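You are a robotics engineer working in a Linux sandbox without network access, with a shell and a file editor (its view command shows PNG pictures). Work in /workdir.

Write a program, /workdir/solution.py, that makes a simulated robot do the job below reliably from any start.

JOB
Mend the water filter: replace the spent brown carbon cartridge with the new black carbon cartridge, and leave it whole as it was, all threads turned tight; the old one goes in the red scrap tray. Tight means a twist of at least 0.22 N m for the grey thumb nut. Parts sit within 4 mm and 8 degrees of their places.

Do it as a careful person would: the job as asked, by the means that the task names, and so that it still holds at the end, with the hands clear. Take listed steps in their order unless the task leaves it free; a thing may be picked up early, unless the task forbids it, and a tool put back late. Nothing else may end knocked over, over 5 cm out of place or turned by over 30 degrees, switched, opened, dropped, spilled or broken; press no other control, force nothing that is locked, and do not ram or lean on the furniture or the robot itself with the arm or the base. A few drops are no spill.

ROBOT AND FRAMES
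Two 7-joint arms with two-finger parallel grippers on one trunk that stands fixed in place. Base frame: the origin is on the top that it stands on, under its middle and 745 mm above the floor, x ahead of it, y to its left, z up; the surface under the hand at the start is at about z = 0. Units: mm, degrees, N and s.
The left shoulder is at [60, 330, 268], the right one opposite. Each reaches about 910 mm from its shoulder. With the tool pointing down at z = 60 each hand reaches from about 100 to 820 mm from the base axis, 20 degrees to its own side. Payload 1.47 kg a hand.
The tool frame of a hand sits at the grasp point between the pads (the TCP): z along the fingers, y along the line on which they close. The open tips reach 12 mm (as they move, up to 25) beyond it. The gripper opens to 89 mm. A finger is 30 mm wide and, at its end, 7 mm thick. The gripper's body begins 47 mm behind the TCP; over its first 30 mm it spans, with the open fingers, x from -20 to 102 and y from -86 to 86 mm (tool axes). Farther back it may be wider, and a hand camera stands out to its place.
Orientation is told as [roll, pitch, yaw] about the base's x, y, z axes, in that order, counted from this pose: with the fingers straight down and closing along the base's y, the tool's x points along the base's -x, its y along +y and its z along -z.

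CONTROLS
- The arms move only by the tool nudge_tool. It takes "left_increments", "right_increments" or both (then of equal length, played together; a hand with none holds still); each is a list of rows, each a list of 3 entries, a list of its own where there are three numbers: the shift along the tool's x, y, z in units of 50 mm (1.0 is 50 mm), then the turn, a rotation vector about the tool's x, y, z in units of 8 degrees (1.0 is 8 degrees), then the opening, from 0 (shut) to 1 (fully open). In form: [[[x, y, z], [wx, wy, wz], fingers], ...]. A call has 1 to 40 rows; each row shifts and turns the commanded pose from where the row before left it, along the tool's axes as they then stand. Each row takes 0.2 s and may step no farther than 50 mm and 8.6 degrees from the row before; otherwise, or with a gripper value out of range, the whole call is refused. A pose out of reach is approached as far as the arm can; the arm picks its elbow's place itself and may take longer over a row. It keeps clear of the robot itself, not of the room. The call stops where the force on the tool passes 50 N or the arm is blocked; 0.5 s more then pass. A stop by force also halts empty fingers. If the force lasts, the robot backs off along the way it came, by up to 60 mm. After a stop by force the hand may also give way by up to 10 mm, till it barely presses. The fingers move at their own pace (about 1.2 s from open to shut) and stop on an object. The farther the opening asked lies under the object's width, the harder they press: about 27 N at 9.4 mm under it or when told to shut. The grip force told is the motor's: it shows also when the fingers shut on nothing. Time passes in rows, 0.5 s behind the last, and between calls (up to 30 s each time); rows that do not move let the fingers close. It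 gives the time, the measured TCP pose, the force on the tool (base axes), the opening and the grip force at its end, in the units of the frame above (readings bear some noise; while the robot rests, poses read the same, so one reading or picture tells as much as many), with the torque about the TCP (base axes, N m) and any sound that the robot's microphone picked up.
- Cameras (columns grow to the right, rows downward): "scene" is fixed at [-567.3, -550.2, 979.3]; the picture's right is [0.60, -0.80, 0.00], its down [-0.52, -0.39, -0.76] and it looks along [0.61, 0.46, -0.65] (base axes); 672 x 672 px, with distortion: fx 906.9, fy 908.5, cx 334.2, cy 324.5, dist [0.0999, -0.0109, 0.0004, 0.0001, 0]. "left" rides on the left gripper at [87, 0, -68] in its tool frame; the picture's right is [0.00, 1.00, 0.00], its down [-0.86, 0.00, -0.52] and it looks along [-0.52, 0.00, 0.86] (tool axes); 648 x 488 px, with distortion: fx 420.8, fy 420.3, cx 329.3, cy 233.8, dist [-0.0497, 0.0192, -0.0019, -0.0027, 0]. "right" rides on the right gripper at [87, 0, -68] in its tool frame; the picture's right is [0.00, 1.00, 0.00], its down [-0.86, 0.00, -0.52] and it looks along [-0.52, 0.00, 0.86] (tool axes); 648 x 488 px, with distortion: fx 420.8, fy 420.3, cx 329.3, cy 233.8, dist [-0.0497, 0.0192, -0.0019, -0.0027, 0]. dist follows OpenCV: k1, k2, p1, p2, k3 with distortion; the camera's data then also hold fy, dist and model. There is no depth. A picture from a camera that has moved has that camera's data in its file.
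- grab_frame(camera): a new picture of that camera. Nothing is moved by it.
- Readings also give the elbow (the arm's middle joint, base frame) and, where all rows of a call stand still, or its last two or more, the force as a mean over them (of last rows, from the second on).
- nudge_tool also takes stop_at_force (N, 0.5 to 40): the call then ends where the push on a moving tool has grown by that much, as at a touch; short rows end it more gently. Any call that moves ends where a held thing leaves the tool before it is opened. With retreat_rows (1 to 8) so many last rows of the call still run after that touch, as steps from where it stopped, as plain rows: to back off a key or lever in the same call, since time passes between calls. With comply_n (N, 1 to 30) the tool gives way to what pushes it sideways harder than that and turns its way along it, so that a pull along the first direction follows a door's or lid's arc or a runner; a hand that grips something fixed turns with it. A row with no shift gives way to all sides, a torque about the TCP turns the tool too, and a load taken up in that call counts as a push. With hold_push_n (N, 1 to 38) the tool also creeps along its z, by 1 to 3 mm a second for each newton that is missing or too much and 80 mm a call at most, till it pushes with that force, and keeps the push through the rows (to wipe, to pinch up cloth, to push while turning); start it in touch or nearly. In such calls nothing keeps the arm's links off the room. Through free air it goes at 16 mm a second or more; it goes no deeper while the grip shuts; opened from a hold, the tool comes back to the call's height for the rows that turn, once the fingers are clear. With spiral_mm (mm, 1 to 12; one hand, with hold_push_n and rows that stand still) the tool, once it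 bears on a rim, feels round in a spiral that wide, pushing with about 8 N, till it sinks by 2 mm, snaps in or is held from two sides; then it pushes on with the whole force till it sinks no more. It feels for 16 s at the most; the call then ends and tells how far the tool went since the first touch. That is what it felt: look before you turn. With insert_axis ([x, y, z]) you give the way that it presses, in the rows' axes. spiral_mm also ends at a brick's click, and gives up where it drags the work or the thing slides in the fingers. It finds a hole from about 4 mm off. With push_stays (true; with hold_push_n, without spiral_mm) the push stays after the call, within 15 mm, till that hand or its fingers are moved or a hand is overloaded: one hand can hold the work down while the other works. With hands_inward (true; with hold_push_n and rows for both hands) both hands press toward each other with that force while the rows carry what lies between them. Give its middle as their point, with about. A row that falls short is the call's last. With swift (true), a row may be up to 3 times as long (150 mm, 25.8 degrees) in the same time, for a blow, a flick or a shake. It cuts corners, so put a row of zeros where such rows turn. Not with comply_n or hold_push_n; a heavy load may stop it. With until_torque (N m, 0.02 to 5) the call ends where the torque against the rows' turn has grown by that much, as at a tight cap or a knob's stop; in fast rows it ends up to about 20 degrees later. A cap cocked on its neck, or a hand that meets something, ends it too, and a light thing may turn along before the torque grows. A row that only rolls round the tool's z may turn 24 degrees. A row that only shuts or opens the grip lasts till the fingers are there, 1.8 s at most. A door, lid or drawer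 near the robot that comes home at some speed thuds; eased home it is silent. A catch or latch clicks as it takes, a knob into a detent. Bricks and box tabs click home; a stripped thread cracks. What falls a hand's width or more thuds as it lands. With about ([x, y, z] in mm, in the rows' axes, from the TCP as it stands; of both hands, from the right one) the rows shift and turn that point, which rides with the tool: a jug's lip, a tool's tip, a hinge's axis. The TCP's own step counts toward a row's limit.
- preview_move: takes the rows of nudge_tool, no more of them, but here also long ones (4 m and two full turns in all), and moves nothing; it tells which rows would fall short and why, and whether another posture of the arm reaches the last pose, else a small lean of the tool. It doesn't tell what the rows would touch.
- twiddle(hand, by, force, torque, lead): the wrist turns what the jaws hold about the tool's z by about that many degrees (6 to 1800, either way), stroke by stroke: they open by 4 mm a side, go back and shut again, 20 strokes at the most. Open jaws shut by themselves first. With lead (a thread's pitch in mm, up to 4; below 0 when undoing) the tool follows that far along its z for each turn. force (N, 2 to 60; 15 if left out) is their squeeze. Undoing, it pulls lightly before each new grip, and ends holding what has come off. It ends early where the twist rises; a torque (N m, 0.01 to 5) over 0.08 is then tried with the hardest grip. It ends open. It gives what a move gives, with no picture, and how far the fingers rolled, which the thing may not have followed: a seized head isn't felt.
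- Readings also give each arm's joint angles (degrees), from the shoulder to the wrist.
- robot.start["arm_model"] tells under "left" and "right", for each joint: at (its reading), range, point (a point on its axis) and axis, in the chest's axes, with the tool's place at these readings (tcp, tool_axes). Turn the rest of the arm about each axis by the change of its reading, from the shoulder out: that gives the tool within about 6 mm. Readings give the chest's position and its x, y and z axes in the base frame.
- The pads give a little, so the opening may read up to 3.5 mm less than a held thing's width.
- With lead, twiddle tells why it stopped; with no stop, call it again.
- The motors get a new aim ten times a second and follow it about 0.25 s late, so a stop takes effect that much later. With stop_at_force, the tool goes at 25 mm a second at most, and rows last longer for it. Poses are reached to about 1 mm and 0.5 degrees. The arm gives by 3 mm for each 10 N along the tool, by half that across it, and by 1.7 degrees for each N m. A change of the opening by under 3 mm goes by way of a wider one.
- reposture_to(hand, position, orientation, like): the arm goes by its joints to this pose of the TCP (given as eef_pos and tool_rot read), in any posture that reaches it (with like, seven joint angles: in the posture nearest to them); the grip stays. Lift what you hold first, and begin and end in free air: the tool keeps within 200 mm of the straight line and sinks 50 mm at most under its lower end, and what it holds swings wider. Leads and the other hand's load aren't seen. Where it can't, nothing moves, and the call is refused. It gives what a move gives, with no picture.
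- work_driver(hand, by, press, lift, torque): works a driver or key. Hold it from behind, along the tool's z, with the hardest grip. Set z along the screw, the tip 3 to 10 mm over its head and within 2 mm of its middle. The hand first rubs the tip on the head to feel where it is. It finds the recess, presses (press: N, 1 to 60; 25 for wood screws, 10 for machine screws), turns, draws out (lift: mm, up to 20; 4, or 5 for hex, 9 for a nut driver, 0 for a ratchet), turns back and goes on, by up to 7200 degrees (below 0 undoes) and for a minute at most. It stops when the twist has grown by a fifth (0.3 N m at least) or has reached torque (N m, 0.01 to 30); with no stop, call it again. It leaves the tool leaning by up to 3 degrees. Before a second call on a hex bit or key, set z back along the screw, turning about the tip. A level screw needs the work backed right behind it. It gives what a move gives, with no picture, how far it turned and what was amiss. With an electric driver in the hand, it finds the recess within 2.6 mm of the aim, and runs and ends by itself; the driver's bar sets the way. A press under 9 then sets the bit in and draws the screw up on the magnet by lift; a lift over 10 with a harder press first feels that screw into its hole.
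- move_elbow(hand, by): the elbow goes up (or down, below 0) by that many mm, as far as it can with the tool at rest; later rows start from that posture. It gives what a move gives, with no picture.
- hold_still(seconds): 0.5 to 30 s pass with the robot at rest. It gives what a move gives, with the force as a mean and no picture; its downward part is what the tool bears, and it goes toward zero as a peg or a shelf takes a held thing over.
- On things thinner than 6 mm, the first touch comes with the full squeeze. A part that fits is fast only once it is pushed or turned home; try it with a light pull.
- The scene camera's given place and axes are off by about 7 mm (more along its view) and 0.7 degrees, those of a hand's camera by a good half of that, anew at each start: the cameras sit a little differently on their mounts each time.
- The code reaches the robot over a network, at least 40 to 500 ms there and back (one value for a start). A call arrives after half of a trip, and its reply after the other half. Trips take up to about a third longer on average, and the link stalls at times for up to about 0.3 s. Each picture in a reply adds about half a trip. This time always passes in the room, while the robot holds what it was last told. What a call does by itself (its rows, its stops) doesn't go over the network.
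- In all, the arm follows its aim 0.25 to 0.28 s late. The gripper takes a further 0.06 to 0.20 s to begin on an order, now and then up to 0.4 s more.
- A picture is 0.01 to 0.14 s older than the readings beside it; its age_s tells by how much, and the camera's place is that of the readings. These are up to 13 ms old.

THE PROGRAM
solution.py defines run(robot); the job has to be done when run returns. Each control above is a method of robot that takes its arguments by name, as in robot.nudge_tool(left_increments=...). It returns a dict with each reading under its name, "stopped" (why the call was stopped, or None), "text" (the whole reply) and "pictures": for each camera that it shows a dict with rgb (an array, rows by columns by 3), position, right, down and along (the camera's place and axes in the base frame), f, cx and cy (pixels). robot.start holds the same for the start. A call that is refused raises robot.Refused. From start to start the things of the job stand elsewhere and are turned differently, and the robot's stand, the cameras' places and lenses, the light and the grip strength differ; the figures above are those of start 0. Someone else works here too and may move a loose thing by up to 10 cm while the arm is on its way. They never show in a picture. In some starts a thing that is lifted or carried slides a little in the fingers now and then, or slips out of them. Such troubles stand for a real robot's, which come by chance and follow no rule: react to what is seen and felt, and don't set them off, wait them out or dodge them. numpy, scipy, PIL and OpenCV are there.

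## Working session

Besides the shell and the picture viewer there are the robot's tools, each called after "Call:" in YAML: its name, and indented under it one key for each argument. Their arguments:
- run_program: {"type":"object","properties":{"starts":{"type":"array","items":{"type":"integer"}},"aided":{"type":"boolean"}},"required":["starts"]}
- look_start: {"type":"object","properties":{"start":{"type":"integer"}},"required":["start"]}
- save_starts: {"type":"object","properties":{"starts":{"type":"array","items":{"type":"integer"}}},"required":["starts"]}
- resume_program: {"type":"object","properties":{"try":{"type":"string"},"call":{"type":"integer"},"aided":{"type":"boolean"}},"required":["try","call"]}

Start 0 reads:
clock: 0.0
left_eef_pos: [371.4, 123.7, 389.2]
left_tool_rot: [0.0, 0.0, 0.0]
left_ft_force: [0.0, 0.3, -0.3]
left_ft_torque: [-0.03, -0.02, -0.01]
left_gripper_width: 89.0
left_grip_force: 0.1
left_joint angles: [51.2, -19.7, -13.9, 109.5, -4.7, 89.7, -141.9]
left_elbow: [36.4, 377.3, 559.1]
right_eef_pos: [347.3, -180.7, 389.8]
right_tool_rot: [0.0, 0.0, 0.0]
right_ft_force: [0.2, -0.1, 0.3]
right_ft_torque: [0.03, -0.03, -0.01]
right_gripper_width: 89.0
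right_grip_force: 0.2
right_joint angles: [63.8, -32.3, -24.5, 116.5, -12.9, 93.4, -138.1]
right_elbow: [26.0, -443.7, 540.2]
chest position: [0.1, 0.1, 268.0]
chest axes: [[1.0, 0.0, 0.0], [0.0, 1.0, 0.0], [0.0, 0.0, 1.0]]
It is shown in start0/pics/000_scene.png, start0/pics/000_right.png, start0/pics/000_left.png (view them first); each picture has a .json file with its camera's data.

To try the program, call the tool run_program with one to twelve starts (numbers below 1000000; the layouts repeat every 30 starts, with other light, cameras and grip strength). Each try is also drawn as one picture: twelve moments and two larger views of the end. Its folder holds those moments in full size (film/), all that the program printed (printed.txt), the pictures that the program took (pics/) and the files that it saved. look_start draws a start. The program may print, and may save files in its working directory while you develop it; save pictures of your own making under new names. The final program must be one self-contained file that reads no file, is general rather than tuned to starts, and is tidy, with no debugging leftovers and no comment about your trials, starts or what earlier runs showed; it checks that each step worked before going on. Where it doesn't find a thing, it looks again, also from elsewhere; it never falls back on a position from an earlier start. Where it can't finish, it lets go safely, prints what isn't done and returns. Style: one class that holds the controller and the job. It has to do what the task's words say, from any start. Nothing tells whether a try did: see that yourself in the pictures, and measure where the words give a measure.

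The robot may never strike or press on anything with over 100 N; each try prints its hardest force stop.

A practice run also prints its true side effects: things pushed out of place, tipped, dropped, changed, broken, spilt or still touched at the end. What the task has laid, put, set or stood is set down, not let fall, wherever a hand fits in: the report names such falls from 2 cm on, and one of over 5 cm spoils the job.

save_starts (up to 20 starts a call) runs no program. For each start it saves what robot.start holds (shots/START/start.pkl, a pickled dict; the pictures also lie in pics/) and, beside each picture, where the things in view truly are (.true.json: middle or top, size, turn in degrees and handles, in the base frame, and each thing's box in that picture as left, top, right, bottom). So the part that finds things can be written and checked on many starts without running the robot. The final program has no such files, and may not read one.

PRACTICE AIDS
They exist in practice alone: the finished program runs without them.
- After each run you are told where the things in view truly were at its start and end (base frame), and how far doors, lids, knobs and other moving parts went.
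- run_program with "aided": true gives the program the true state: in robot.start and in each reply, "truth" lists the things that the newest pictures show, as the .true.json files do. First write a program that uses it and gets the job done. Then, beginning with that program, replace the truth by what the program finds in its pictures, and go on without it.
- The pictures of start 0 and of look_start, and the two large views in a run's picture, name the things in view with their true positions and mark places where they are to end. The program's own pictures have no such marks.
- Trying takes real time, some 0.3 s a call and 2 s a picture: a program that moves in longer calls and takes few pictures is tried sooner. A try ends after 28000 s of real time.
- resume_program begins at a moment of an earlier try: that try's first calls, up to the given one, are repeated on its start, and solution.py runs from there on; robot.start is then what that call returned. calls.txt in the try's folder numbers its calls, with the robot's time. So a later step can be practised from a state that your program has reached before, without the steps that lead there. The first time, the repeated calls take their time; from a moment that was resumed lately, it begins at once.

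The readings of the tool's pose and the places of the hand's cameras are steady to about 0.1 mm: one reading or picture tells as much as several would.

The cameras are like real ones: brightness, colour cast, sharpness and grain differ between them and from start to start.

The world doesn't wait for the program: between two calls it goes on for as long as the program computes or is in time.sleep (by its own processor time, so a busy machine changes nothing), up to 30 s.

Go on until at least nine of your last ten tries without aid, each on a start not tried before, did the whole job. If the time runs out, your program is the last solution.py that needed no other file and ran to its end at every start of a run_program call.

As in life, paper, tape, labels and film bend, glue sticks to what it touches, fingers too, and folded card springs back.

```bash
cd /workdir; ls -laR . | head -50; cat start0/pics/*.json; nproc; python3 -c "import cv2, scipy, numpy; print(cv2.__version__, scipy.__version__, numpy.__version__)"; pip list 2>/dev/null
```

```text
.:
total 16
drwxr-xr-x  4 agent agent 4096 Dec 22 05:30 .
drwxr-xr-x 22 root  root  4096 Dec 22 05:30 ..
drwxr-xr-x  2 agent agent 4096 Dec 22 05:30 pics
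drwxr-xr-x  3 agent agent 4096 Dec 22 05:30 start0

./pics:
total 8
drwxr-xr-x 2 agent agent 4096 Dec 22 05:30 .
drwxr-xr-x 4 agent agent 4096 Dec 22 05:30 ..

./start0:
total 12
drwxr-xr-x 3 agent agent 4096 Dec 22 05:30 .
drwxr-xr-x 4 agent agent 4096 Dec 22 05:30 ..
drwxr-xr-x 2 agent agent 4096 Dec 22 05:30 pics

./start0/pics:
total 1360
drwxr-xr-x 2 agent agent   4096 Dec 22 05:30 .
drwxr-xr-x 3 agent agent   4096 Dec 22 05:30 ..
-rw-r--r-- 1 agent agent    273 Jan  1  1970 000_left.json
-rw-r--r-- 1 agent agent 370312 Jan  1  1970 000_left.png
-rw-r--r-- 1 agent agent    274 Jan  1  1970 000_right.json
-rw-r--r-- 1 agent agent 376349 Jan  1  1970 000_right.png
-rw-r--r-- 1 agent agent    275 Jan  1  1970 000_scene.json
-rw-r--r-- 1 agent agent 621570 Jan  1  1970 000_scene.png
{"position": [285.7, 122.8, 456.8], "right": [-0.0005, 1.0, 0.0012], "down": [0.8562, -0.0001, 0.5166], "along": [0.5166, 0.0014, -0.8562], "f": 420.8, "cx": 329.3, "cy": 233.8, "fy": 420.3, "dist": [-0.0497, 0.0192, -0.0019, -0.0027, 0], "model": "radial", "age_s": 0.047}{"position": [261.1, -180.6, 457.1], "right": [-0.0001, 1.0, 0.0008], "down": [0.8562, -0.0003, 0.5166], "along": [0.5166, 0.0007, -0.8562], "f": 420.8, "cx": 329.3, "cy": 233.8, "fy": 420.3, "dist": [-0.0497, 0.0192, -0.0019, -0.0027, 0], "model": "radial", "age_s": 0.034}{"position": [-567.3, -550.2, 979.3], "right": [0.6019, -0.7986, 0.0], "down": [-0.5189, -0.3911, -0.7602], "along": [0.6071, 0.4575, -0.6497], "f": 906.9, "cx": 334.2, "cy": 324.5, "fy": 908.5, "dist": [0.0999, -0.0109, 0.0004, 0.0001, 0], "model": "radial", "age_s": 0.052}2
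4.12.0 1.16.1 2.3.5
```

View /workdir/start0/pics/000_scene.png

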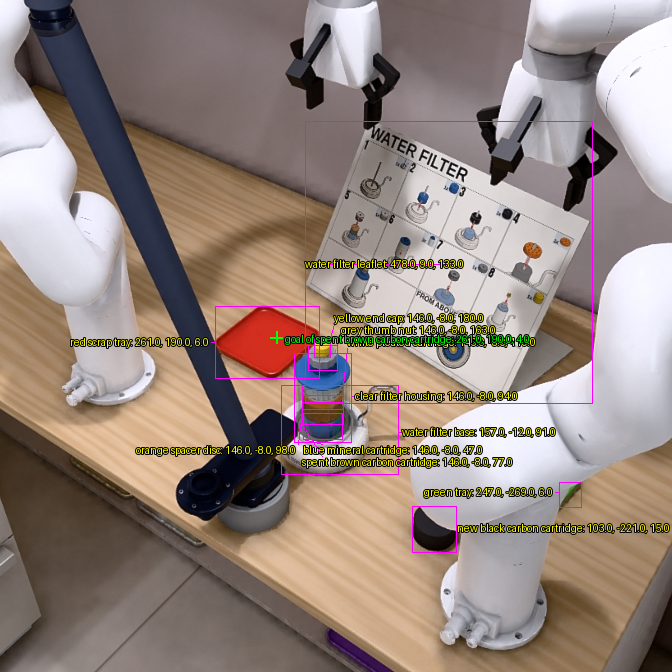

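View /workdir/start0/pics/000_right.png

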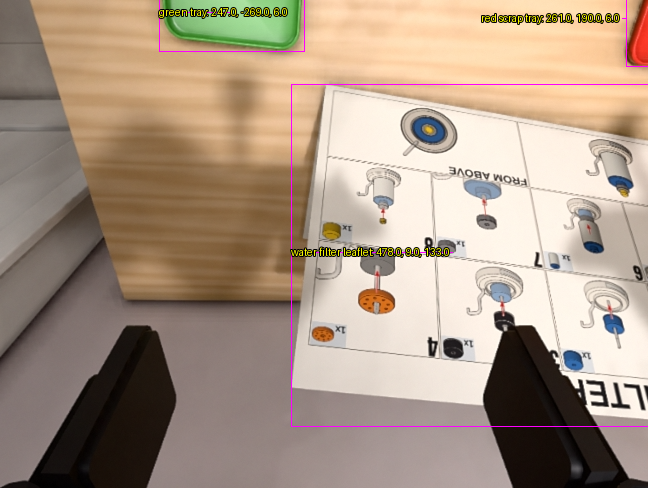

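View /workdir/start0/pics/000_left.png

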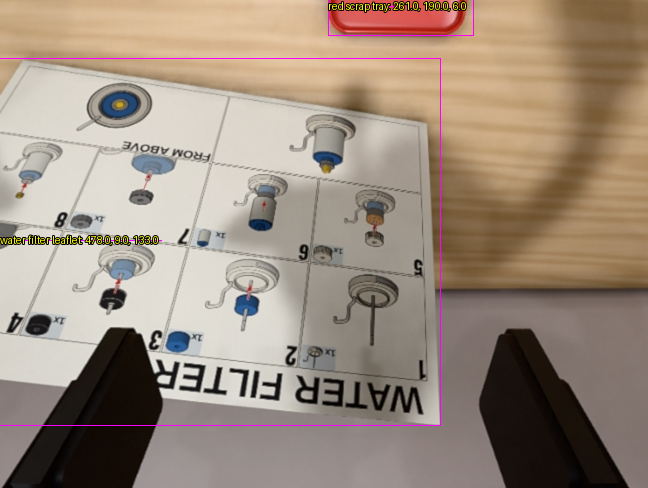

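Call:
save_starts:
  starts: [0,1,2,3,4,5,6,7,8,9,10,11,12,13,14,15,16,17,18,19]

```text
shots/0: start.pkl, pics/000_scene.true.json, pics/000_right.true.json, pics/000_left.true.json
shots/1: start.pkl, pics/000_scene.true.json, pics/000_right.true.json, pics/000_left.true.json
shots/2: start.pkl, pics/000_scene.true.json, pics/000_right.true.json, pics/000_left.true.json
shots/3: start.pkl, pics/000_scene.true.json, pics/000_right.true.json, pics/000_left.true.json
shots/4: start.pkl, pics/000_scene.true.json, pics/000_right.true.json, pics/000_left.true.json
shots/5: start.pkl, pics/000_scene.true.json, pics/000_right.true.json, pics/000_left.true.json
shots/6: start.pkl, pics/000_scene.true.json, pics/000_right.true.json, pics/000_left.true.json
shots/7: start.pkl, pics/000_scene.true.json, pics/000_right.true.json, pics/000_left.true.json
shots/8: start.pkl, pics/000_scene.true.json, pics/000_right.true.json, pics/000_left.true.json
shots/9: start.pkl, pics/000_scene.true.json, pics/000_right.true.json, pics/000_left.true.json
shots/10: start.pkl, pics/000_scene.true.json, pics/000_right.true.json, pics/000_left.true.json
shots/11: start.pkl, pics/000_scene.true.json, pics/000_right.true.json, pics/000_left.true.json
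shots/12: start.pkl, pics/000_scene.true.json, pics/000_right.true.json, pics/000_left.true.json
shots/13: start.pkl, pics/000_scene.true.json, pics/000_right.true.json, pics/000_left.true.json
shots/14: start.pkl, pics/000_scene.true.json, pics/000_right.true.json, pics/000_left.true.json
shots/15: start.pkl, pics/000_scene.true.json, pics/000_right.true.json, pics/000_left.true.json
shots/16: start.pkl, pics/000_scene.true.json, pics/000_right.true.json, pics/000_left.true.json
shots/17: start.pkl, pics/000_scene.true.json, pics/000_right.true.json, pics/000_left.true.json
shots/18: start.pkl, pics/000_scene.true.json, pics/000_right.true.json, pics/000_left.true.json
shots/19: start.pkl, pics/000_scene.true.json, pics/000_right.true.json, pics/000_left.true.json
```

Call:
save_starts:
  starts: [20,21,22,23,24,25,26,27,28,29]

```text
shots/20: start.pkl, pics/000_scene.true.json, pics/000_right.true.json, pics/000_left.true.json
shots/21: start.pkl, pics/000_scene.true.json, pics/000_right.true.json, pics/000_left.true.json
shots/22: start.pkl, pics/000_scene.true.json, pics/000_right.true.json, pics/000_left.true.json
shots/23: start.pkl, pics/000_scene.true.json, pics/000_right.true.json, pics/000_left.true.json
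shots/24: start.pkl, pics/000_scene.true.json, pics/000_right.true.json, pics/000_left.true.json
shots/25: start.pkl, pics/000_scene.true.json, pics/000_right.true.json, pics/000_left.true.json
shots/26: start.pkl, pics/000_scene.true.json, pics/000_right.true.json, pics/000_left.true.json
shots/27: start.pkl, pics/000_scene.true.json, pics/000_right.true.json, pics/000_left.true.json
shots/28: start.pkl, pics/000_scene.true.json, pics/000_right.true.json, pics/000_left.true.json
shots/29: start.pkl, pics/000_scene.true.json, pics/000_right.true.json, pics/000_left.true.json
```

```bash
cd /workdir; ls shots/0 shots/0/pics; cat shots/0/pics/000_scene.true.json; echo; python3 -c "
import pickle
d=pickle.load(open('shots/0/start.pkl','rb'))
for k,v in d.items():
    if k=='pictures':
        for c,p in v.items(): print(c,{a:(b if a!='rgb' else b.shape) for a,b in p.items()})
    else: print(k,':',v)
"
```

```text
shots/0:
pics
start.pkl

shots/0/pics:
000_left.json
000_left.png
000_left.true.json
000_right.json
000_right.png
000_right.true.json
000_scene.json
000_scene.png
000_scene.true.json
{"time_s": 0.0, "things": [{"name": "water filter base", "centre": [157.0, -12.0, 91.0], "size": [132.0, 155.0, 181.0], "yaw": -108.0, "tilt": 0, "foot_top_z": [0.0, 181.0], "box": [281, 385, 398, 474]}, {"name": "blue mineral cartridge", "centre": [146.0, -8.0, 47.0], "size": [56.0, 56.0, 30.0], "yaw": -108.0, "tilt": 0, "foot_top_z": [32.0, 62.0], "box": [303, 413, 342, 439]}, {"name": "new black carbon cartridge", "centre": [103.0, -221.0, 15.0], "size": [56.0, 56.0, 30.0], "yaw": -158.0, "tilt": 0, "foot_top_z": [0.0, 30.0], "box": [412, 506, 456, 552]}, {"name": "orange spacer disc", "centre": [146.0, -8.0, 98.0], "size": [56.0, 56.0, 12.0], "yaw": -108.0, "tilt": 0, "foot_top_z":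 [92.0, 104.0], "box": [302, 389, 343, 409]}, {"name": "white pleated cartridge", "centre": [146.0, -8.0, 119.0], "size": [56.0, 56.0, 30.0], "yaw": -108.0, "tilt": 0, "foot_top_z": [104.0, 134.0], "box": [302, 385, 343, 402]}, {"name": "clear filter housing", "centre": [146.0, -8.0, 94.0], "size": [75.0, 75.0, 124.0], "yaw": -108.0, "tilt": 0, "foot_top_z": [32.0, 156.0], "box": [294, 353, 351, 442]}, {"name": "grey thumb nut", "centre": [146.0, -8.0, 163.0], "size": [38.0, 38.0, 14.0], "yaw": -108.0, "tilt": 0, "foot_top_z": [156.0, 170.0], "box": [308, 345, 337, 370]}, {"name": "yellow end cap", "centre": [146.0, -8.0, 180.0], "size": [22.0, 22.0, 16.0], "yaw": -108.0, "tilt": 0, "foot_top_z": [172.0, 188.0], "box": [314, 338, 330, 357]}, {"name": "spent brown carbon cartridge", "centre": [146.0, -8.0, 77.0], "size": [56.0, 56.0, 30.0], "yaw": -108.0, "tilt": 0, "foot_top_z": [62.0, 92.0], "box": [302, 395, 343, 424]}, {"name": "purifier scrap", "top": [261.0, 190.0, 4.0], "size": [124.0, 124.0], "yaw": -90.0}, {"name": "water filter leaflet", "centre": [478.0, 9.0, 133.0], "size": [420.0, 193.0, 265.0], "yaw": -99.0, "tilt": 0, "foot_top_z": [0.0, 265.0], "box": [305, 121, 592, 403]}, {"name": "red scrap tray", "centre": [261.0, 190.0, 6.0], "size": [130.0, 130.0, 12.0], "yaw": -90.0, "tilt": 0, "foot_top_z": [0.0, 12.0], "box": [215, 306, 319, 378]}, {"name": "green tray", "centre": [247.0, -269.0, 6.0], "size": [130.0, 130.0, 12.0], "yaw": -96.0, "tilt": 0, "foot_top_z": [0.0, 12.0], "box": [559, 482, 581, 507]}]}
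stopped : None
text : clock: 0.0
left_eef_pos: [371.4, 123.7, 389.2]
left_tool_rot: [0.0, 0.0, 0.0]
left_ft_force: [0.0, 0.3, -0.3]
left_ft_torque: [-0.03, -0.02, -0.01]
left_gripper_width: 89.0
left_grip_force: 0.1
left_joint angles: [51.2, -19.7, -13.9, 109.5, -4.7, 89.7, -141.9]
left_elbow: [36.4, 377.3, 559.1]
right_eef_pos: [347.3, -180.7, 389.8]
right_tool_rot: [0.0, 0.0, 0.0]
right_ft_force: [0.2, -0.1, 0.3]
right_ft_torque: [0.03, -0.03, -0.01]
right_gripper_width: 89.0
right_grip_force: 0.2
right_joint angles: [63.8, -32.3, -24.5, 116.5, -12.9, 93.4, -138.1]
right_elbow: [26.0, -443.7, 540.2]
chest position: [0.1, 0.1, 268.0]
chest axes: [[1.0, 0.0, 0.0], [0.0, 1.0, 0.0], [0.0, 0.0, 1.0]]
clock : 0.0
left_eef_pos : [371.4, 123.7, 389.2]
left_tool_rot : [0.0, 0.0, 0.0]
left_ft_force : [0.0, 0.3, -0.3]
left_ft_torque : [-0.03, -0.02, -0.01]
left_gripper_width : 89.0
left_grip_force : 0.1
left_joint angles : [51.2, -19.7, -13.9, 109.5, -4.7, 89.7, -141.9]
left_elbow : [36.4, 377.3, 559.1]
right_eef_pos : [347.3, -180.7, 389.8]
right_tool_rot : [0.0, 0.0, 0.0]
right_ft_force : [0.2, -0.1, 0.3]
right_ft_torque : [0.03, -0.03, -0.01]
right_gripper_width : 89.0
right_grip_force : 0.2
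right_joint angles : [63.8, -32.3, -24.5, 116.5, -12.9, 93.4, -138.1]
right_elbow : [26.0, -443.7, 540.2]
chest position : [0.1, 0.1, 268.0]
chest axes : [[1.0, 0.0, 0.0], [0.0, 1.0, 0.0], [0.0, 0.0, 1.0]]
scene {'position': array([-567.3, -550.2,  979.3]), 'right': array([ 0.6019, -0.7986,  0.    ]), 'down': array([-0.5189, -0.3911, -0.7602]), 'along': array([ 0.6071,  0.4575, -0.6497]), 'f': 906.9, 'cx': 334.2, 'cy': 324.5, 'fy': 908.5, 'dist': array([ 0.0999, -0.0109,  0.0004,  0.0001,  0.    ]), 'model': 'radial', 'age_s': 0.052, 'rgb': (672, 672, 3)}
right {'position': array([ 261.1, -180.6,  457.1]), 'right': array([-1.e-04,  1.e+00,  8.e-04]), 'down': array([ 8.562e-01, -3.000e-04,  5.166e-01]), 'along': array([ 5.166e-01,  7.000e-04, -8.562e-01]), 'f': 420.8, 'cx': 329.3, 'cy': 233.8, 'fy': 420.3, 'dist': array([-0.0497,  0.0192, -0.0019, -0.0027,  0.    ]), 'model': 'radial', 'age_s': 0.034, 'rgb': (488, 648, 3)}
left {'position': array([285.7, 122.8, 456.8]), 'right': array([-5.0e-04,  1.0e+00,  1.2e-03]), 'down': array([ 8.562e-01, -1.000e-04,  5.166e-01]), 'along': array([ 0.5166,  0.0014, -0.8562]), 'f': 420.8, 'cx': 329.3, 'cy': 233.8, 'fy': 420.3, 'dist': array([-0.0497,  0.0192, -0.0019, -0.0027,  0.    ]), 'model': 'radial', 'age_s': 0.047, 'rgb': (488, 648, 3)}
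arm_model : {'left': {'at': [51.17, -19.72, -13.87, 109.52, -4.66, 89.66, -141.88], 'range': [[-175.0, 175.0], [-116.0, 118.0], [-175.0, 175.0], [-3.0, 181.0], [-175.0, 175.0], [-95.0, 178.0], [-175.0, 175.0]], 'point': [[60.0, 330.0, 0.0], [60.0, 330.0, 0.0], [-2.0, 407.0, 275.9], [37.9, 377.5, 293.1], [311.6, 170.8, 368.3], [311.6, 170.8, 368.3], [371.4, 123.9, 271.3]], 'axis': [[0.0, 0.0, -1.0], [0.779, 0.627, 0.0], [0.2115, -0.2628, -0.9414], [0.6148, 0.7845, -0.0809], [-0.7868, 0.6172, 0.0059], [0.6172, 0.7868, 0.0003], [-0.0001, -0.0002, 1.0]], 'slides': [False, False, False, False, False, False, False], 'tcp': [371.5, 123.9, 121.5], 'tool_axes': [[-1.0, -0.0001, -0.0001], [-0.0001, 1.0, 0.0002], [0.0001, 0.0002, -1.0]]}, 'right': {'at': [63.78, -32.34, -24.55, 116.48, -12.88, 93.37, -138.08], 'range': [[-175.0, 175.0], [-116.0, 118.0], [-175.0, 175.0], [-3.0, 181.0], [-175.0, 175.0], [-95.0, 178.0], [-175.0, 175.0]], 'point': [[60.0, -330.0, 0.0], [60.0, -330.0, 0.0], [-9.2, -470.6, 247.6], [28.2, -444.0, 273.1], [290.8, -231.4, 368.7], [290.8, -231.4, 368.7], [347.4, -180.7, 271.7]], 'axis': [[0.0, 0.0, 1.0], [-0.8971, 0.4418, 0.0], [-0.2363, -0.4798, 0.8449], [-0.661, 0.7168, 0.2222], [0.7429, 0.6668, 0.0587], [-0.668, 0.7442, -0.0003], [0.0001, -0.0003, -1.0]], 'slides': [False, False, False, False, False, False, False], 'tcp': [347.4, -180.7, 121.9], 'tool_axes': [[-1.0, 0.0001, -0.0001], [0.0001, 1.0, -0.0003], [0.0001, -0.0003, -1.0]]}}
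```

```bash
cd /workdir; python3 -c "
import json,pickle
for s in range(30):
    T={}
    for c in ['scene','left','right']:
        for t in json.load(open(f'shots/{s}/pics/000_{c}.true.json'))['things']:
            T[t['name']]=t
    d=pickle.load(open(f'shots/{s}/start.pkl','rb'))
    print('---',s,d['left_eef_pos'],d['left_tool_rot'],d['right_eef_pos'],d['right_tool_rot'],d['chest position'],d['pictures']['scene']['position'], d['arm_model']['left']['point'][0])
    for n,t in sorted(T.items(),key=lambda x:(x[1].get('foot_top_z',[0])[0],x[0])):
        print('   ',n,t.get('centre',t.get('top')),t['size'],t['yaw'],t.get('foot_top_z'))
" > truth_all.txt; head -150 truth_all.txt
```

```text
--- 0 [371.4, 123.7, 389.2] [0.0, 0.0, 0.0] [347.3, -180.7, 389.8] [0.0, 0.0, 0.0] [0.1, 0.1, 268.0] [-567.3 -550.2  979.3] [60.0, 330.0, 0.0]
    green tray [247.0, -269.0, 6.0] [130.0, 130.0, 12.0] -96.0 [0.0, 12.0]
    new black carbon cartridge [103.0, -221.0, 15.0] [56.0, 56.0, 30.0] -158.0 [0.0, 30.0]
    purifier scrap [261.0, 190.0, 4.0] [124.0, 124.0] -90.0 None
    red scrap tray [261.0, 190.0, 6.0] [130.0, 130.0, 12.0] -90.0 [0.0, 12.0]
    water filter base [157.0, -12.0, 91.0] [132.0, 155.0, 181.0] -108.0 [0.0, 181.0]
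    water filter leaflet [478.0, 9.0, 133.0] [420.0, 193.0, 265.0] -99.0 [0.0, 265.0]
    blue mineral cartridge [146.0, -8.0, 47.0] [56.0, 56.0, 30.0] -108.0 [32.0, 62.0]
    clear filter housing [146.0, -8.0, 94.0] [75.0, 75.0, 124.0] -108.0 [32.0, 156.0]
    spent brown carbon cartridge [146.0, -8.0, 77.0] [56.0, 56.0, 30.0] -108.0 [62.0, 92.0]
    orange spacer disc [146.0, -8.0, 98.0] [56.0, 56.0, 12.0] -108.0 [92.0, 104.0]
    white pleated cartridge [146.0, -8.0, 119.0] [56.0, 56.0, 30.0] -108.0 [104.0, 134.0]
    grey thumb nut [146.0, -8.0, 163.0] [38.0, 38.0, 14.0] -108.0 [156.0, 170.0]
    yellow end cap [146.0, -8.0, 180.0] [22.0, 22.0, 16.0] -108.0 [172.0, 188.0]
--- 1 [387.0, 60.3, 355.0] [0.0, 0.0, 0.0] [342.6, -189.9, 345.1] [0.0, 0.0, 0.0] [-0.1, 0.0, 268.0] [  -78.2 -1057.7   579.6] [60.0, 330.0, 0.0]
    green tray [232.0, -242.0, 6.0] [130.0, 130.0, 12.0] -89.0 [0.0, 12.0]
    red scrap tray [261.0, 190.0, 6.0] [130.0, 130.0, 12.0] -90.0 [0.0, 12.0]
    water filter base [216.0, -37.0, 91.0] [132.0, 155.0, 181.0] -78.0 [0.0, 181.0]
    water filter leaflet [469.0, 9.0, 133.0] [420.0, 193.0, 265.0] -87.0 [0.0, 265.0]
    new black carbon cartridge [232.0, -242.0, 19.0] [56.0, 56.0, 30.0] 91.0 [4.0, 34.0]
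    blue mineral cartridge [205.0, -39.0, 47.0] [56.0, 56.0, 30.0] -78.0 [32.0, 62.0]
    clear filter housing [205.0, -39.0, 94.0] [75.0, 75.0, 124.0] -78.0 [32.0, 156.0]
    spent brown carbon cartridge [205.0, -39.0, 77.0] [56.0, 56.0, 30.0] -78.0 [62.0, 92.0]
    orange spacer disc [205.0, -39.0, 98.0] [56.0, 56.0, 12.0] -78.0 [92.0, 104.0]
    white pleated cartridge [205.0, -39.0, 119.0] [56.0, 56.0, 30.0] -78.0 [104.0, 134.0]
    grey thumb nut [205.0, -39.0, 163.0] [38.0, 38.0, 14.0] -78.0 [156.0, 170.0]
    yellow end cap [205.0, -39.0, 180.0] [22.0, 22.0, 16.0] -78.0 [172.0, 188.0]
--- 2 [508.4, 32.2, 352.6] [0.0, 0.0, 0.0] [354.9, -296.5, 374.7] [0.1, -0.1, 0.1] [0.1, 0.0, 268.0] [-913.5 -969.6  822.1] [60.0, 330.0, 0.0]
    green tray [250.0, -311.0, 6.0] [130.0, 130.0, 12.0] -77.0 [0.0, 12.0]
    purifier scrap [265.0, 188.0, 4.0] [124.0, 124.0] -92.0 None
    water filter base [191.0, -83.0, 91.0] [132.0, 155.0, 181.0] -70.0 [0.0, 181.0]
    water filter leaflet [478.0, -5.0, 133.0] [420.0, 193.0, 265.0] -94.0 [0.0, 265.0]
    new black carbon cartridge [284.0, -329.0, 19.0] [56.0, 56.0, 30.0] 143.0 [4.0, 34.0]
    blue mineral cartridge [180.0, -87.0, 47.0] [56.0, 56.0, 30.0] -70.0 [32.0, 62.0]
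    clear filter housing [180.0, -87.0, 94.0] [75.0, 75.0, 124.0] -70.0 [32.0, 156.0]
    spent brown carbon cartridge [180.0, -87.0, 77.0] [56.0, 56.0, 30.0] -70.0 [62.0, 92.0]
    orange spacer disc [180.0, -87.0, 98.0] [56.0, 56.0, 12.0] -70.0 [92.0, 104.0]
    white pleated cartridge [180.0, -87.0, 119.0] [56.0, 56.0, 30.0] -70.0 [104.0, 134.0]
    grey thumb nut [180.0, -87.0, 163.0] [38.0, 38.0, 14.0] -70.0 [156.0, 170.0]
    yellow end cap [180.0, -87.0, 180.0] [22.0, 22.0, 16.0] -70.0 [172.0, 188.0]
--- 3 [394.0, 420.8, 421.2] [0.0, 0.0, 0.0] [391.5, 5.0, 421.2] [0.0, 0.0, 0.0] [-0.0, 0.1, 268.1] [-508.4 -385.2  514.2] [60.0, 330.0, 0.0]
    new black carbon cartridge [98.0, -97.0, 15.0] [56.0, 56.0, 30.0] -18.0 [0.0, 30.0]
    water filter base [190.0, 53.0, 91.0] [132.0, 155.0, 181.0] -108.0 [0.0, 181.0]
    water filter leaflet [474.0, 107.0, 133.0] [420.0, 193.0, 265.0] -99.0 [0.0, 265.0]
    blue mineral cartridge [179.0, 56.0, 47.0] [56.0, 56.0, 30.0] -108.0 [32.0, 62.0]
    clear filter housing [179.0, 56.0, 94.0] [75.0, 75.0, 124.0] -108.0 [32.0, 156.0]
    spent brown carbon cartridge [179.0, 56.0, 77.0] [56.0, 56.0, 30.0] -108.0 [62.0, 92.0]
    orange spacer disc [179.0, 56.0, 98.0] [56.0, 56.0, 12.0] -108.0 [92.0, 104.0]
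    white pleated cartridge [179.0, 56.0, 119.0] [56.0, 56.0, 30.0] -108.0 [104.0, 134.0]
    grey thumb nut [179.0, 56.0, 163.0] [38.0, 38.0, 14.0] -108.0 [156.0, 170.0]
    yellow end cap [179.0, 56.0, 180.0] [22.0, 22.0, 16.0] -108.0 [172.0, 188.0]
--- 4 [373.3, 118.3, 431.7] [0.0, 0.0, 0.0] [350.4, -174.8, 391.6] [0.0, 0.0, 0.1] [-0.1, -0.0, 268.0] [-318.2 -505.1  604.7] [60.0, 330.0, 0.0]
    green tray [262.0, -268.0, 6.0] [130.0, 130.0, 12.0] -101.0 [0.0, 12.0]
    new black carbon cartridge [162.0, -240.0, 15.0] [56.0, 56.0, 30.0] -163.0 [0.0, 30.0]
    purifier scrap [265.0, 175.0, 4.0] [124.0, 124.0] -116.0 None
    red scrap tray [265.0, 175.0, 6.0] [130.0, 130.0, 12.0] -116.0 [0.0, 12.0]
    water filter base [218.0, -26.0, 91.0] [132.0, 155.0, 181.0] -59.0 [0.0, 181.0]
    water filter leaflet [498.0, 16.0, 133.0] [420.0, 193.0, 265.0] -90.0 [0.0, 265.0]
    blue mineral cartridge [208.0, -31.0, 47.0] [56.0, 56.0, 30.0] -59.0 [32.0, 62.0]
    clear filter housing [208.0, -31.0, 94.0] [75.0, 75.0, 124.0] -59.0 [32.0, 156.0]
    spent brown carbon cartridge [208.0, -31.0, 77.0] [56.0, 56.0, 30.0] -59.0 [62.0, 92.0]
    orange spacer disc [208.0, -31.0, 98.0] [56.0, 56.0, 12.0] -59.0 [92.0, 104.0]
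    white pleated cartridge [208.0, -31.0, 119.0] [56.0, 56.0, 30.0] -59.0 [104.0, 134.0]
    grey thumb nut [208.0, -31.0, 163.0] [38.0, 38.0, 14.0] -59.0 [156.0, 170.0]
    yellow end cap [208.0, -31.0, 180.0] [22.0, 22.0, 16.0] -59.0 [172.0, 188.0]
--- 5 [340.6, 193.1, 349.0] [0.0, 0.0, 0.0] [365.2, -141.1, 376.0] [0.0, 0.0, 0.0] [-0.0, 0.0, 268.1] [-235.9  435.8  832.7] [60.0, 330.0, 0.0]
    green tray [252.0, -262.0, 6.0] [130.0, 130.0, 12.0] -88.0 [0.0, 12.0]
    purifier scrap [274.0, 239.0, 4.0] [124.0, 124.0] -101.0 None
    red scrap tray [274.0, 239.0, 6.0] [130.0, 130.0, 12.0] -101.0 [0.0, 12.0]
    water filter base [170.0, 11.0, 91.0] [132.0, 155.0, 181.0] -157.0 [0.0, 181.0]
    water filter leaflet [495.0, 50.0, 133.0] [420.0, 193.0, 265.0] -90.0 [0.0, 265.0]
    new black carbon cartridge [283.0, -292.0, 19.0] [56.0, 56.0, 30.0] -30.0 [4.0, 34.0]
    blue mineral cartridge [166.0, 22.0, 47.0] [56.0, 56.0, 30.0] -157.0 [32.0, 62.0]
    clear filter housing [166.0, 22.0, 94.0] [75.0, 75.0, 124.0] -157.0 [32.0, 156.0]
    spent brown carbon cartridge [166.0, 22.0, 77.0] [56.0, 56.0, 30.0] -157.0 [62.0, 92.0]
    orange spacer disc [166.0, 22.0, 98.0] [56.0, 56.0, 12.0] -157.0 [92.0, 104.0]
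    white pleated cartridge [166.0, 22.0, 119.0] [56.0, 56.0, 30.0] -157.0 [104.0, 134.0]
    grey thumb nut [166.0, 22.0, 163.0] [38.0, 38.0, 14.0] -157.0 [156.0, 170.0]
    yellow end cap [166.0, 22.0, 180.0] [22.0, 22.0, 16.0] -157.0 [172.0, 188.0]
--- 6 [391.5, -5.1, 422.7] [0.0, 0.0, 0.0] [407.5, -389.1, 330.6] [0.0, 0.0, 0.0] [0.1, 0.1, 267.9] [-67.1 109.  994.3] [60.0, 330.0, 0.0]
    green tray [238.0, -302.0, 6.0] [130.0, 130.0, 12.0] -89.0 [0.0, 12.0]
    purifier scrap [265.0, 148.0, 4.0] [124.0, 124.0] -103.0 None
    water filter base [239.0, -119.0, 91.0] [132.0, 155.0, 181.0] -106.0 [0.0, 181.0]
    water filter leaflet [495.0, -86.0, 133.0] [420.0, 193.0, 265.0] -99.0 [0.0, 265.0]
    new black carbon cartridge [205.0, -312.0, 19.0] [56.0, 56.0, 30.0] 147.0 [4.0, 34.0]
    blue mineral cartridge [228.0, -116.0, 47.0] [56.0, 56.0, 30.0] -106.0 [32.0, 62.0]
    clear filter housing [228.0, -116.0, 94.0] [75.0, 75.0, 124.0] -106.0 [32.0, 156.0]
    spent brown carbon cartridge [228.0, -116.0, 77.0] [56.0, 56.0, 30.0] -106.0 [62.0, 92.0]
    orange spacer disc [228.0, -116.0, 98.0] [56.0, 56.0, 12.0] -106.0 [92.0, 104.0]
    grey thumb nut [228.0, -116.0, 163.0] [38.0, 38.0, 14.0] -106.0 [156.0, 170.0]
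    yellow end cap [228.0, -116.0, 180.0] [22.0, 22.0, 16.0] -106.0 [172.0, 188.0]
--- 7 [316.6, 49.8, 380.4] [0.0, 0.0, 0.0] [366.5, -282.2, 363.8] [0.1, 0.0, 0.1] [-0.0, 0.0, 268.0] [   5.3  -37.6 1009.7] [60.0, 330.0, 0.0]
    green tray [252.0, -260.0, 6.0] [130.0, 130.0, 12.0] -98.0 [0.0, 12.0]
    new black carbon cartridge [167.0, -194.0, 15.0] [56.0, 56.0, 30.0] 8.0 [0.0, 30.0]
    purifier scrap [265.0, 156.0, 4.0] [124.0, 124.0] -97.0 None
    red scrap tray [265.0, 156.0, 6.0] [130.0, 130.0, 12.0] -97.0 [0.0, 12.0]
    water filter base [195.0, -65.0, 91.0] [132.0, 155.0, 181.0] -95.0 [0.0, 181.0]
    water filter leaflet [499.0, 15.0, 133.0] [420.0, 193.0, 265.0] -94.0 [0.0, 265.0]
    blue mineral cartridge [183.0, -64.0, 47.0] [56.0, 56.0, 30.0] -95.0 [32.0, 62.0]
    clear filter housing [183.0, -64.0, 94.0] [75.0, 75.0, 124.0] -95.0 [32.0, 156.0]
    grey thumb nut [183.0, -64.0, 163.0] [38.0, 38.0, 14.0] -95.0 [156.0, 170.0]
    yellow end cap [183.0, -64.0, 180.0] [22.0, 22.0, 16.0] -95.0 [172.0, 188.0]
--- 8 [369.6, 129.5, 414.1] [0.0, 0.0, 0.0] [367.6, -134.9, 420.1] [0.0, 0.0, 0.0] [0.1, 0.1, 267.8] [ -78.6   -8.9 1004. ] [60.0, 330.0, 0.0]
    green tray [261.0, -219.0, 6.0] [130.0, 130.0, 12.0] -88.0 [0.0, 12.0]
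    purifier scrap [261.0, 221.0, 4.0] [124.0, 124.0] -84.0 None
    red scrap tray [261.0, 221.0, 6.0] [130.0, 130.0, 12.0] -84.0 [0.0, 12.0]
    water filter base [195.0, 9.0, 91.0] [132.0, 155.0, 181.0] -60.0 [0.0, 181.0]
    water filter leaflet [478.0, 70.0, 133.0] [420.0, 193.0, 265.0] -83.0 [0.0, 265.0]
    new black carbon cartridge [296.0, -239.0, 19.0] [56.0, 56.0, 30.0] -77.0 [4.0, 34.0]
    blue mineral cartridge [185.0, 4.0, 47.0] [56.0, 56.0, 30.0] -60.0 [32.0, 62.0]
    clear filter housing [185.0, 4.0, 94.0] [75.0, 75.0, 124.0] -60.0 [32.0, 156.0]
    spent brown carbon cartridge [185.0, 4.0, 77.0] [56.0, 56.0, 30.0] -60.0 [62.0, 92.0]
    grey thumb nut [185.0, 4.0, 163.0] [38.0, 38.0, 14.0] -60.0 [156.0, 170.0]
    yellow end cap [185.0, 4.0, 180.0] [22.0, 22.0, 16.0] -60.0 [172.0, 188.0]
--- 9 [327.2, 327.5, 393.7] [0.0, 0.0, 0.0] [391.7, 6.5, 412.5] [0.0, 0.0, 0.0] [-0.1, -0.0, 268.0] [-534.3 -518.9  813.7] [60.0, 330.0, 0.0]
    new black carbon cartridge [210.0, -76.0, 15.0] [56.0, 56.0, 30.0] -54.0 [0.0, 30.0]
    purifier scrap [230.0, 283.0, 4.0] [124.0, 124.0] -100.0 None
    red scrap tray [230.0, 283.0, 6.0] [130.0, 130.0, 12.0] -100.0 [0.0, 12.0]
    water filter base [192.0, 68.0, 91.0] [132.0, 155.0, 181.0] -108.0 [0.0, 181.0]
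    water filter leaflet [442.0, 80.0, 133.0] [420.0, 193.0, 265.0] -96.0 [0.0, 265.0]
    blue mineral cartridge [181.0, 72.0, 47.0] [56.0, 56.0, 30.0] -108.0 [32.0, 62.0]
    clear filter housing [181.0, 72.0, 94.0] [75.0, 75.0, 124.0] -108.0 [32.0, 156.0]
    spent brown carbon cartridge [181.0, 72.0, 77.0] [56.0, 56.0, 30.0] -108.0 [62.0, 92.0]
    orange spacer disc [181.0, 72.0, 98.0] [56.0, 56.0, 12.0] -108.0 [92.0, 104.0]
    white pleated cartridge [181.0, 72.0, 119.0] [56.0, 56.0, 30.0] -108.0 [104.0, 134.0]
    grey thumb nut [181.0, 72.0, 163.0] [38.0, 38.0, 14.0] -108.0 [156.0, 170.0]
    yellow end cap [181.0, 72.0, 180.0] [22.0, 22.0, 16.0] -108.0 [172.0, 188.0]
--- 10 [281.5, 272.0, 416.3] [0.0, 0.0, 0.0] [459.7, -53.2, 341.5] [0.0, 0.0, 0.0] [0.1, 0.1, 268.2] [-312.1 -377.2  654.2] [60.0, 330.0, 0.0]
    green tray [274.0, -180.0, 6.0] [130.0, 130.0, 12.0] -96.0 [0.0, 12.0]
    new black carbon cartridge [164.0, -138.0, 15.0] [56.0, 56.0, 30.0] 112.0 [0.0, 30.0]
    purifier scrap [271.0, 282.0, 4.0] [124.0, 124.0] -86.0 None
    red scrap tray [271.0, 282.0, 6.0] [130.0, 130.0, 12.0] -86.0 [0.0, 12.0]
    water filter base [142.0, 36.0, 91.0] [132.0, 155.0, 181.0] -84.0 [0.0, 181.0]
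    water filter leaflet [502.0, 33.0, 133.0] [420.0, 193.0, 265.0] -91.0 [0.0, 265.0]
    blue mineral cartridge [130.0, 35.0, 47.0] [56.0, 56.0, 30.0] -84.0 [32.0, 62.0]
    clear filter housing [130.0, 35.0, 94.0] [75.0, 75.0, 124.0] -84.0 [32.0, 156.0]
    spent brown carbon cartridge [130.0, 35.0, 77.0] [56.0, 56.0, 30.0] -84.0 [62.0, 92.0]
    orange spacer disc [130.0, 35.0, 98.0] [56.0, 56.0, 12.0] -84.0 [92.0, 104.0]
    white pleated cartridge [130.0, 35.0, 119.0] [56.0, 56.0, 30.0] -84.0 [104.0, 134.0]
    grey thumb nut [130.0, 35.0, 163.0] [38.0, 38.0, 14.0] -84.0 [156.0, 170.0]
    yellow end cap [130.0, 35.0, 180.0] [22.0, 22.0, 16.0] -84.0 [172.0, 188.0]
--- 11 [390.5, -28.4, 324.9] [0.0, 0.0, 0.0] [323.9, -397.6, 392.2] [0.0, 0.0, 0.0] [0.0, -0.0, 268.1] [ -54.6  102.6 1016.5] [60.0, 330.0, 0.0]
    green tray [234.0, -310.0, 6.0] [130.0, 130.0, 12.0] -92.0 [0.0, 12.0]
    purifier scrap [264.0, 150.0, 4.0] [124.0, 124.0] -93.0 None
    red scrap tray [264.0, 150.0, 6.0] [130.0, 130.0, 12.0] -93.0 [0.0, 12.0]
    water filter base [141.0, -124.0, 91.0] [132.0, 155.0, 181.0] -79.0 [0.0, 181.0]
    water filter leaflet [492.0, -18.0, 133.0] [420.0, 193.0, 265.0] -91.0 [0.0, 265.0]
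    new black carbon cartridge [201.0, -285.0, 19.0] [56.0, 56.0, 30.0] -86.0 [4.0, 34.0]
    blue mineral cartridge [130.0, -126.0, 47.0] [56.0, 56.0, 30.0] -79.0 [32.0, 62.0]
    clear filter housing [130.0, -126.0, 94.0] [75.0, 75.0, 124.0] -79.0 [32.0, 156.0]
```

```bash
cd /workdir; mkdir -p view; python3 -c "
import cv2,numpy as np
for k in range(4):
    ims=[cv2.imread(f'shots/{s}/pics/000_scene.png') if s<30 else np.zeros((672,672,3),np.uint8) for s in range(k*9,k*9+9)]
    m=np.vstack([np.hstack(ims[i*3:i*3+3]) for i in range(3)])
    cv2.imwrite(f'view/scenes{k}.png',m)
"
```

```text
(no output)
```

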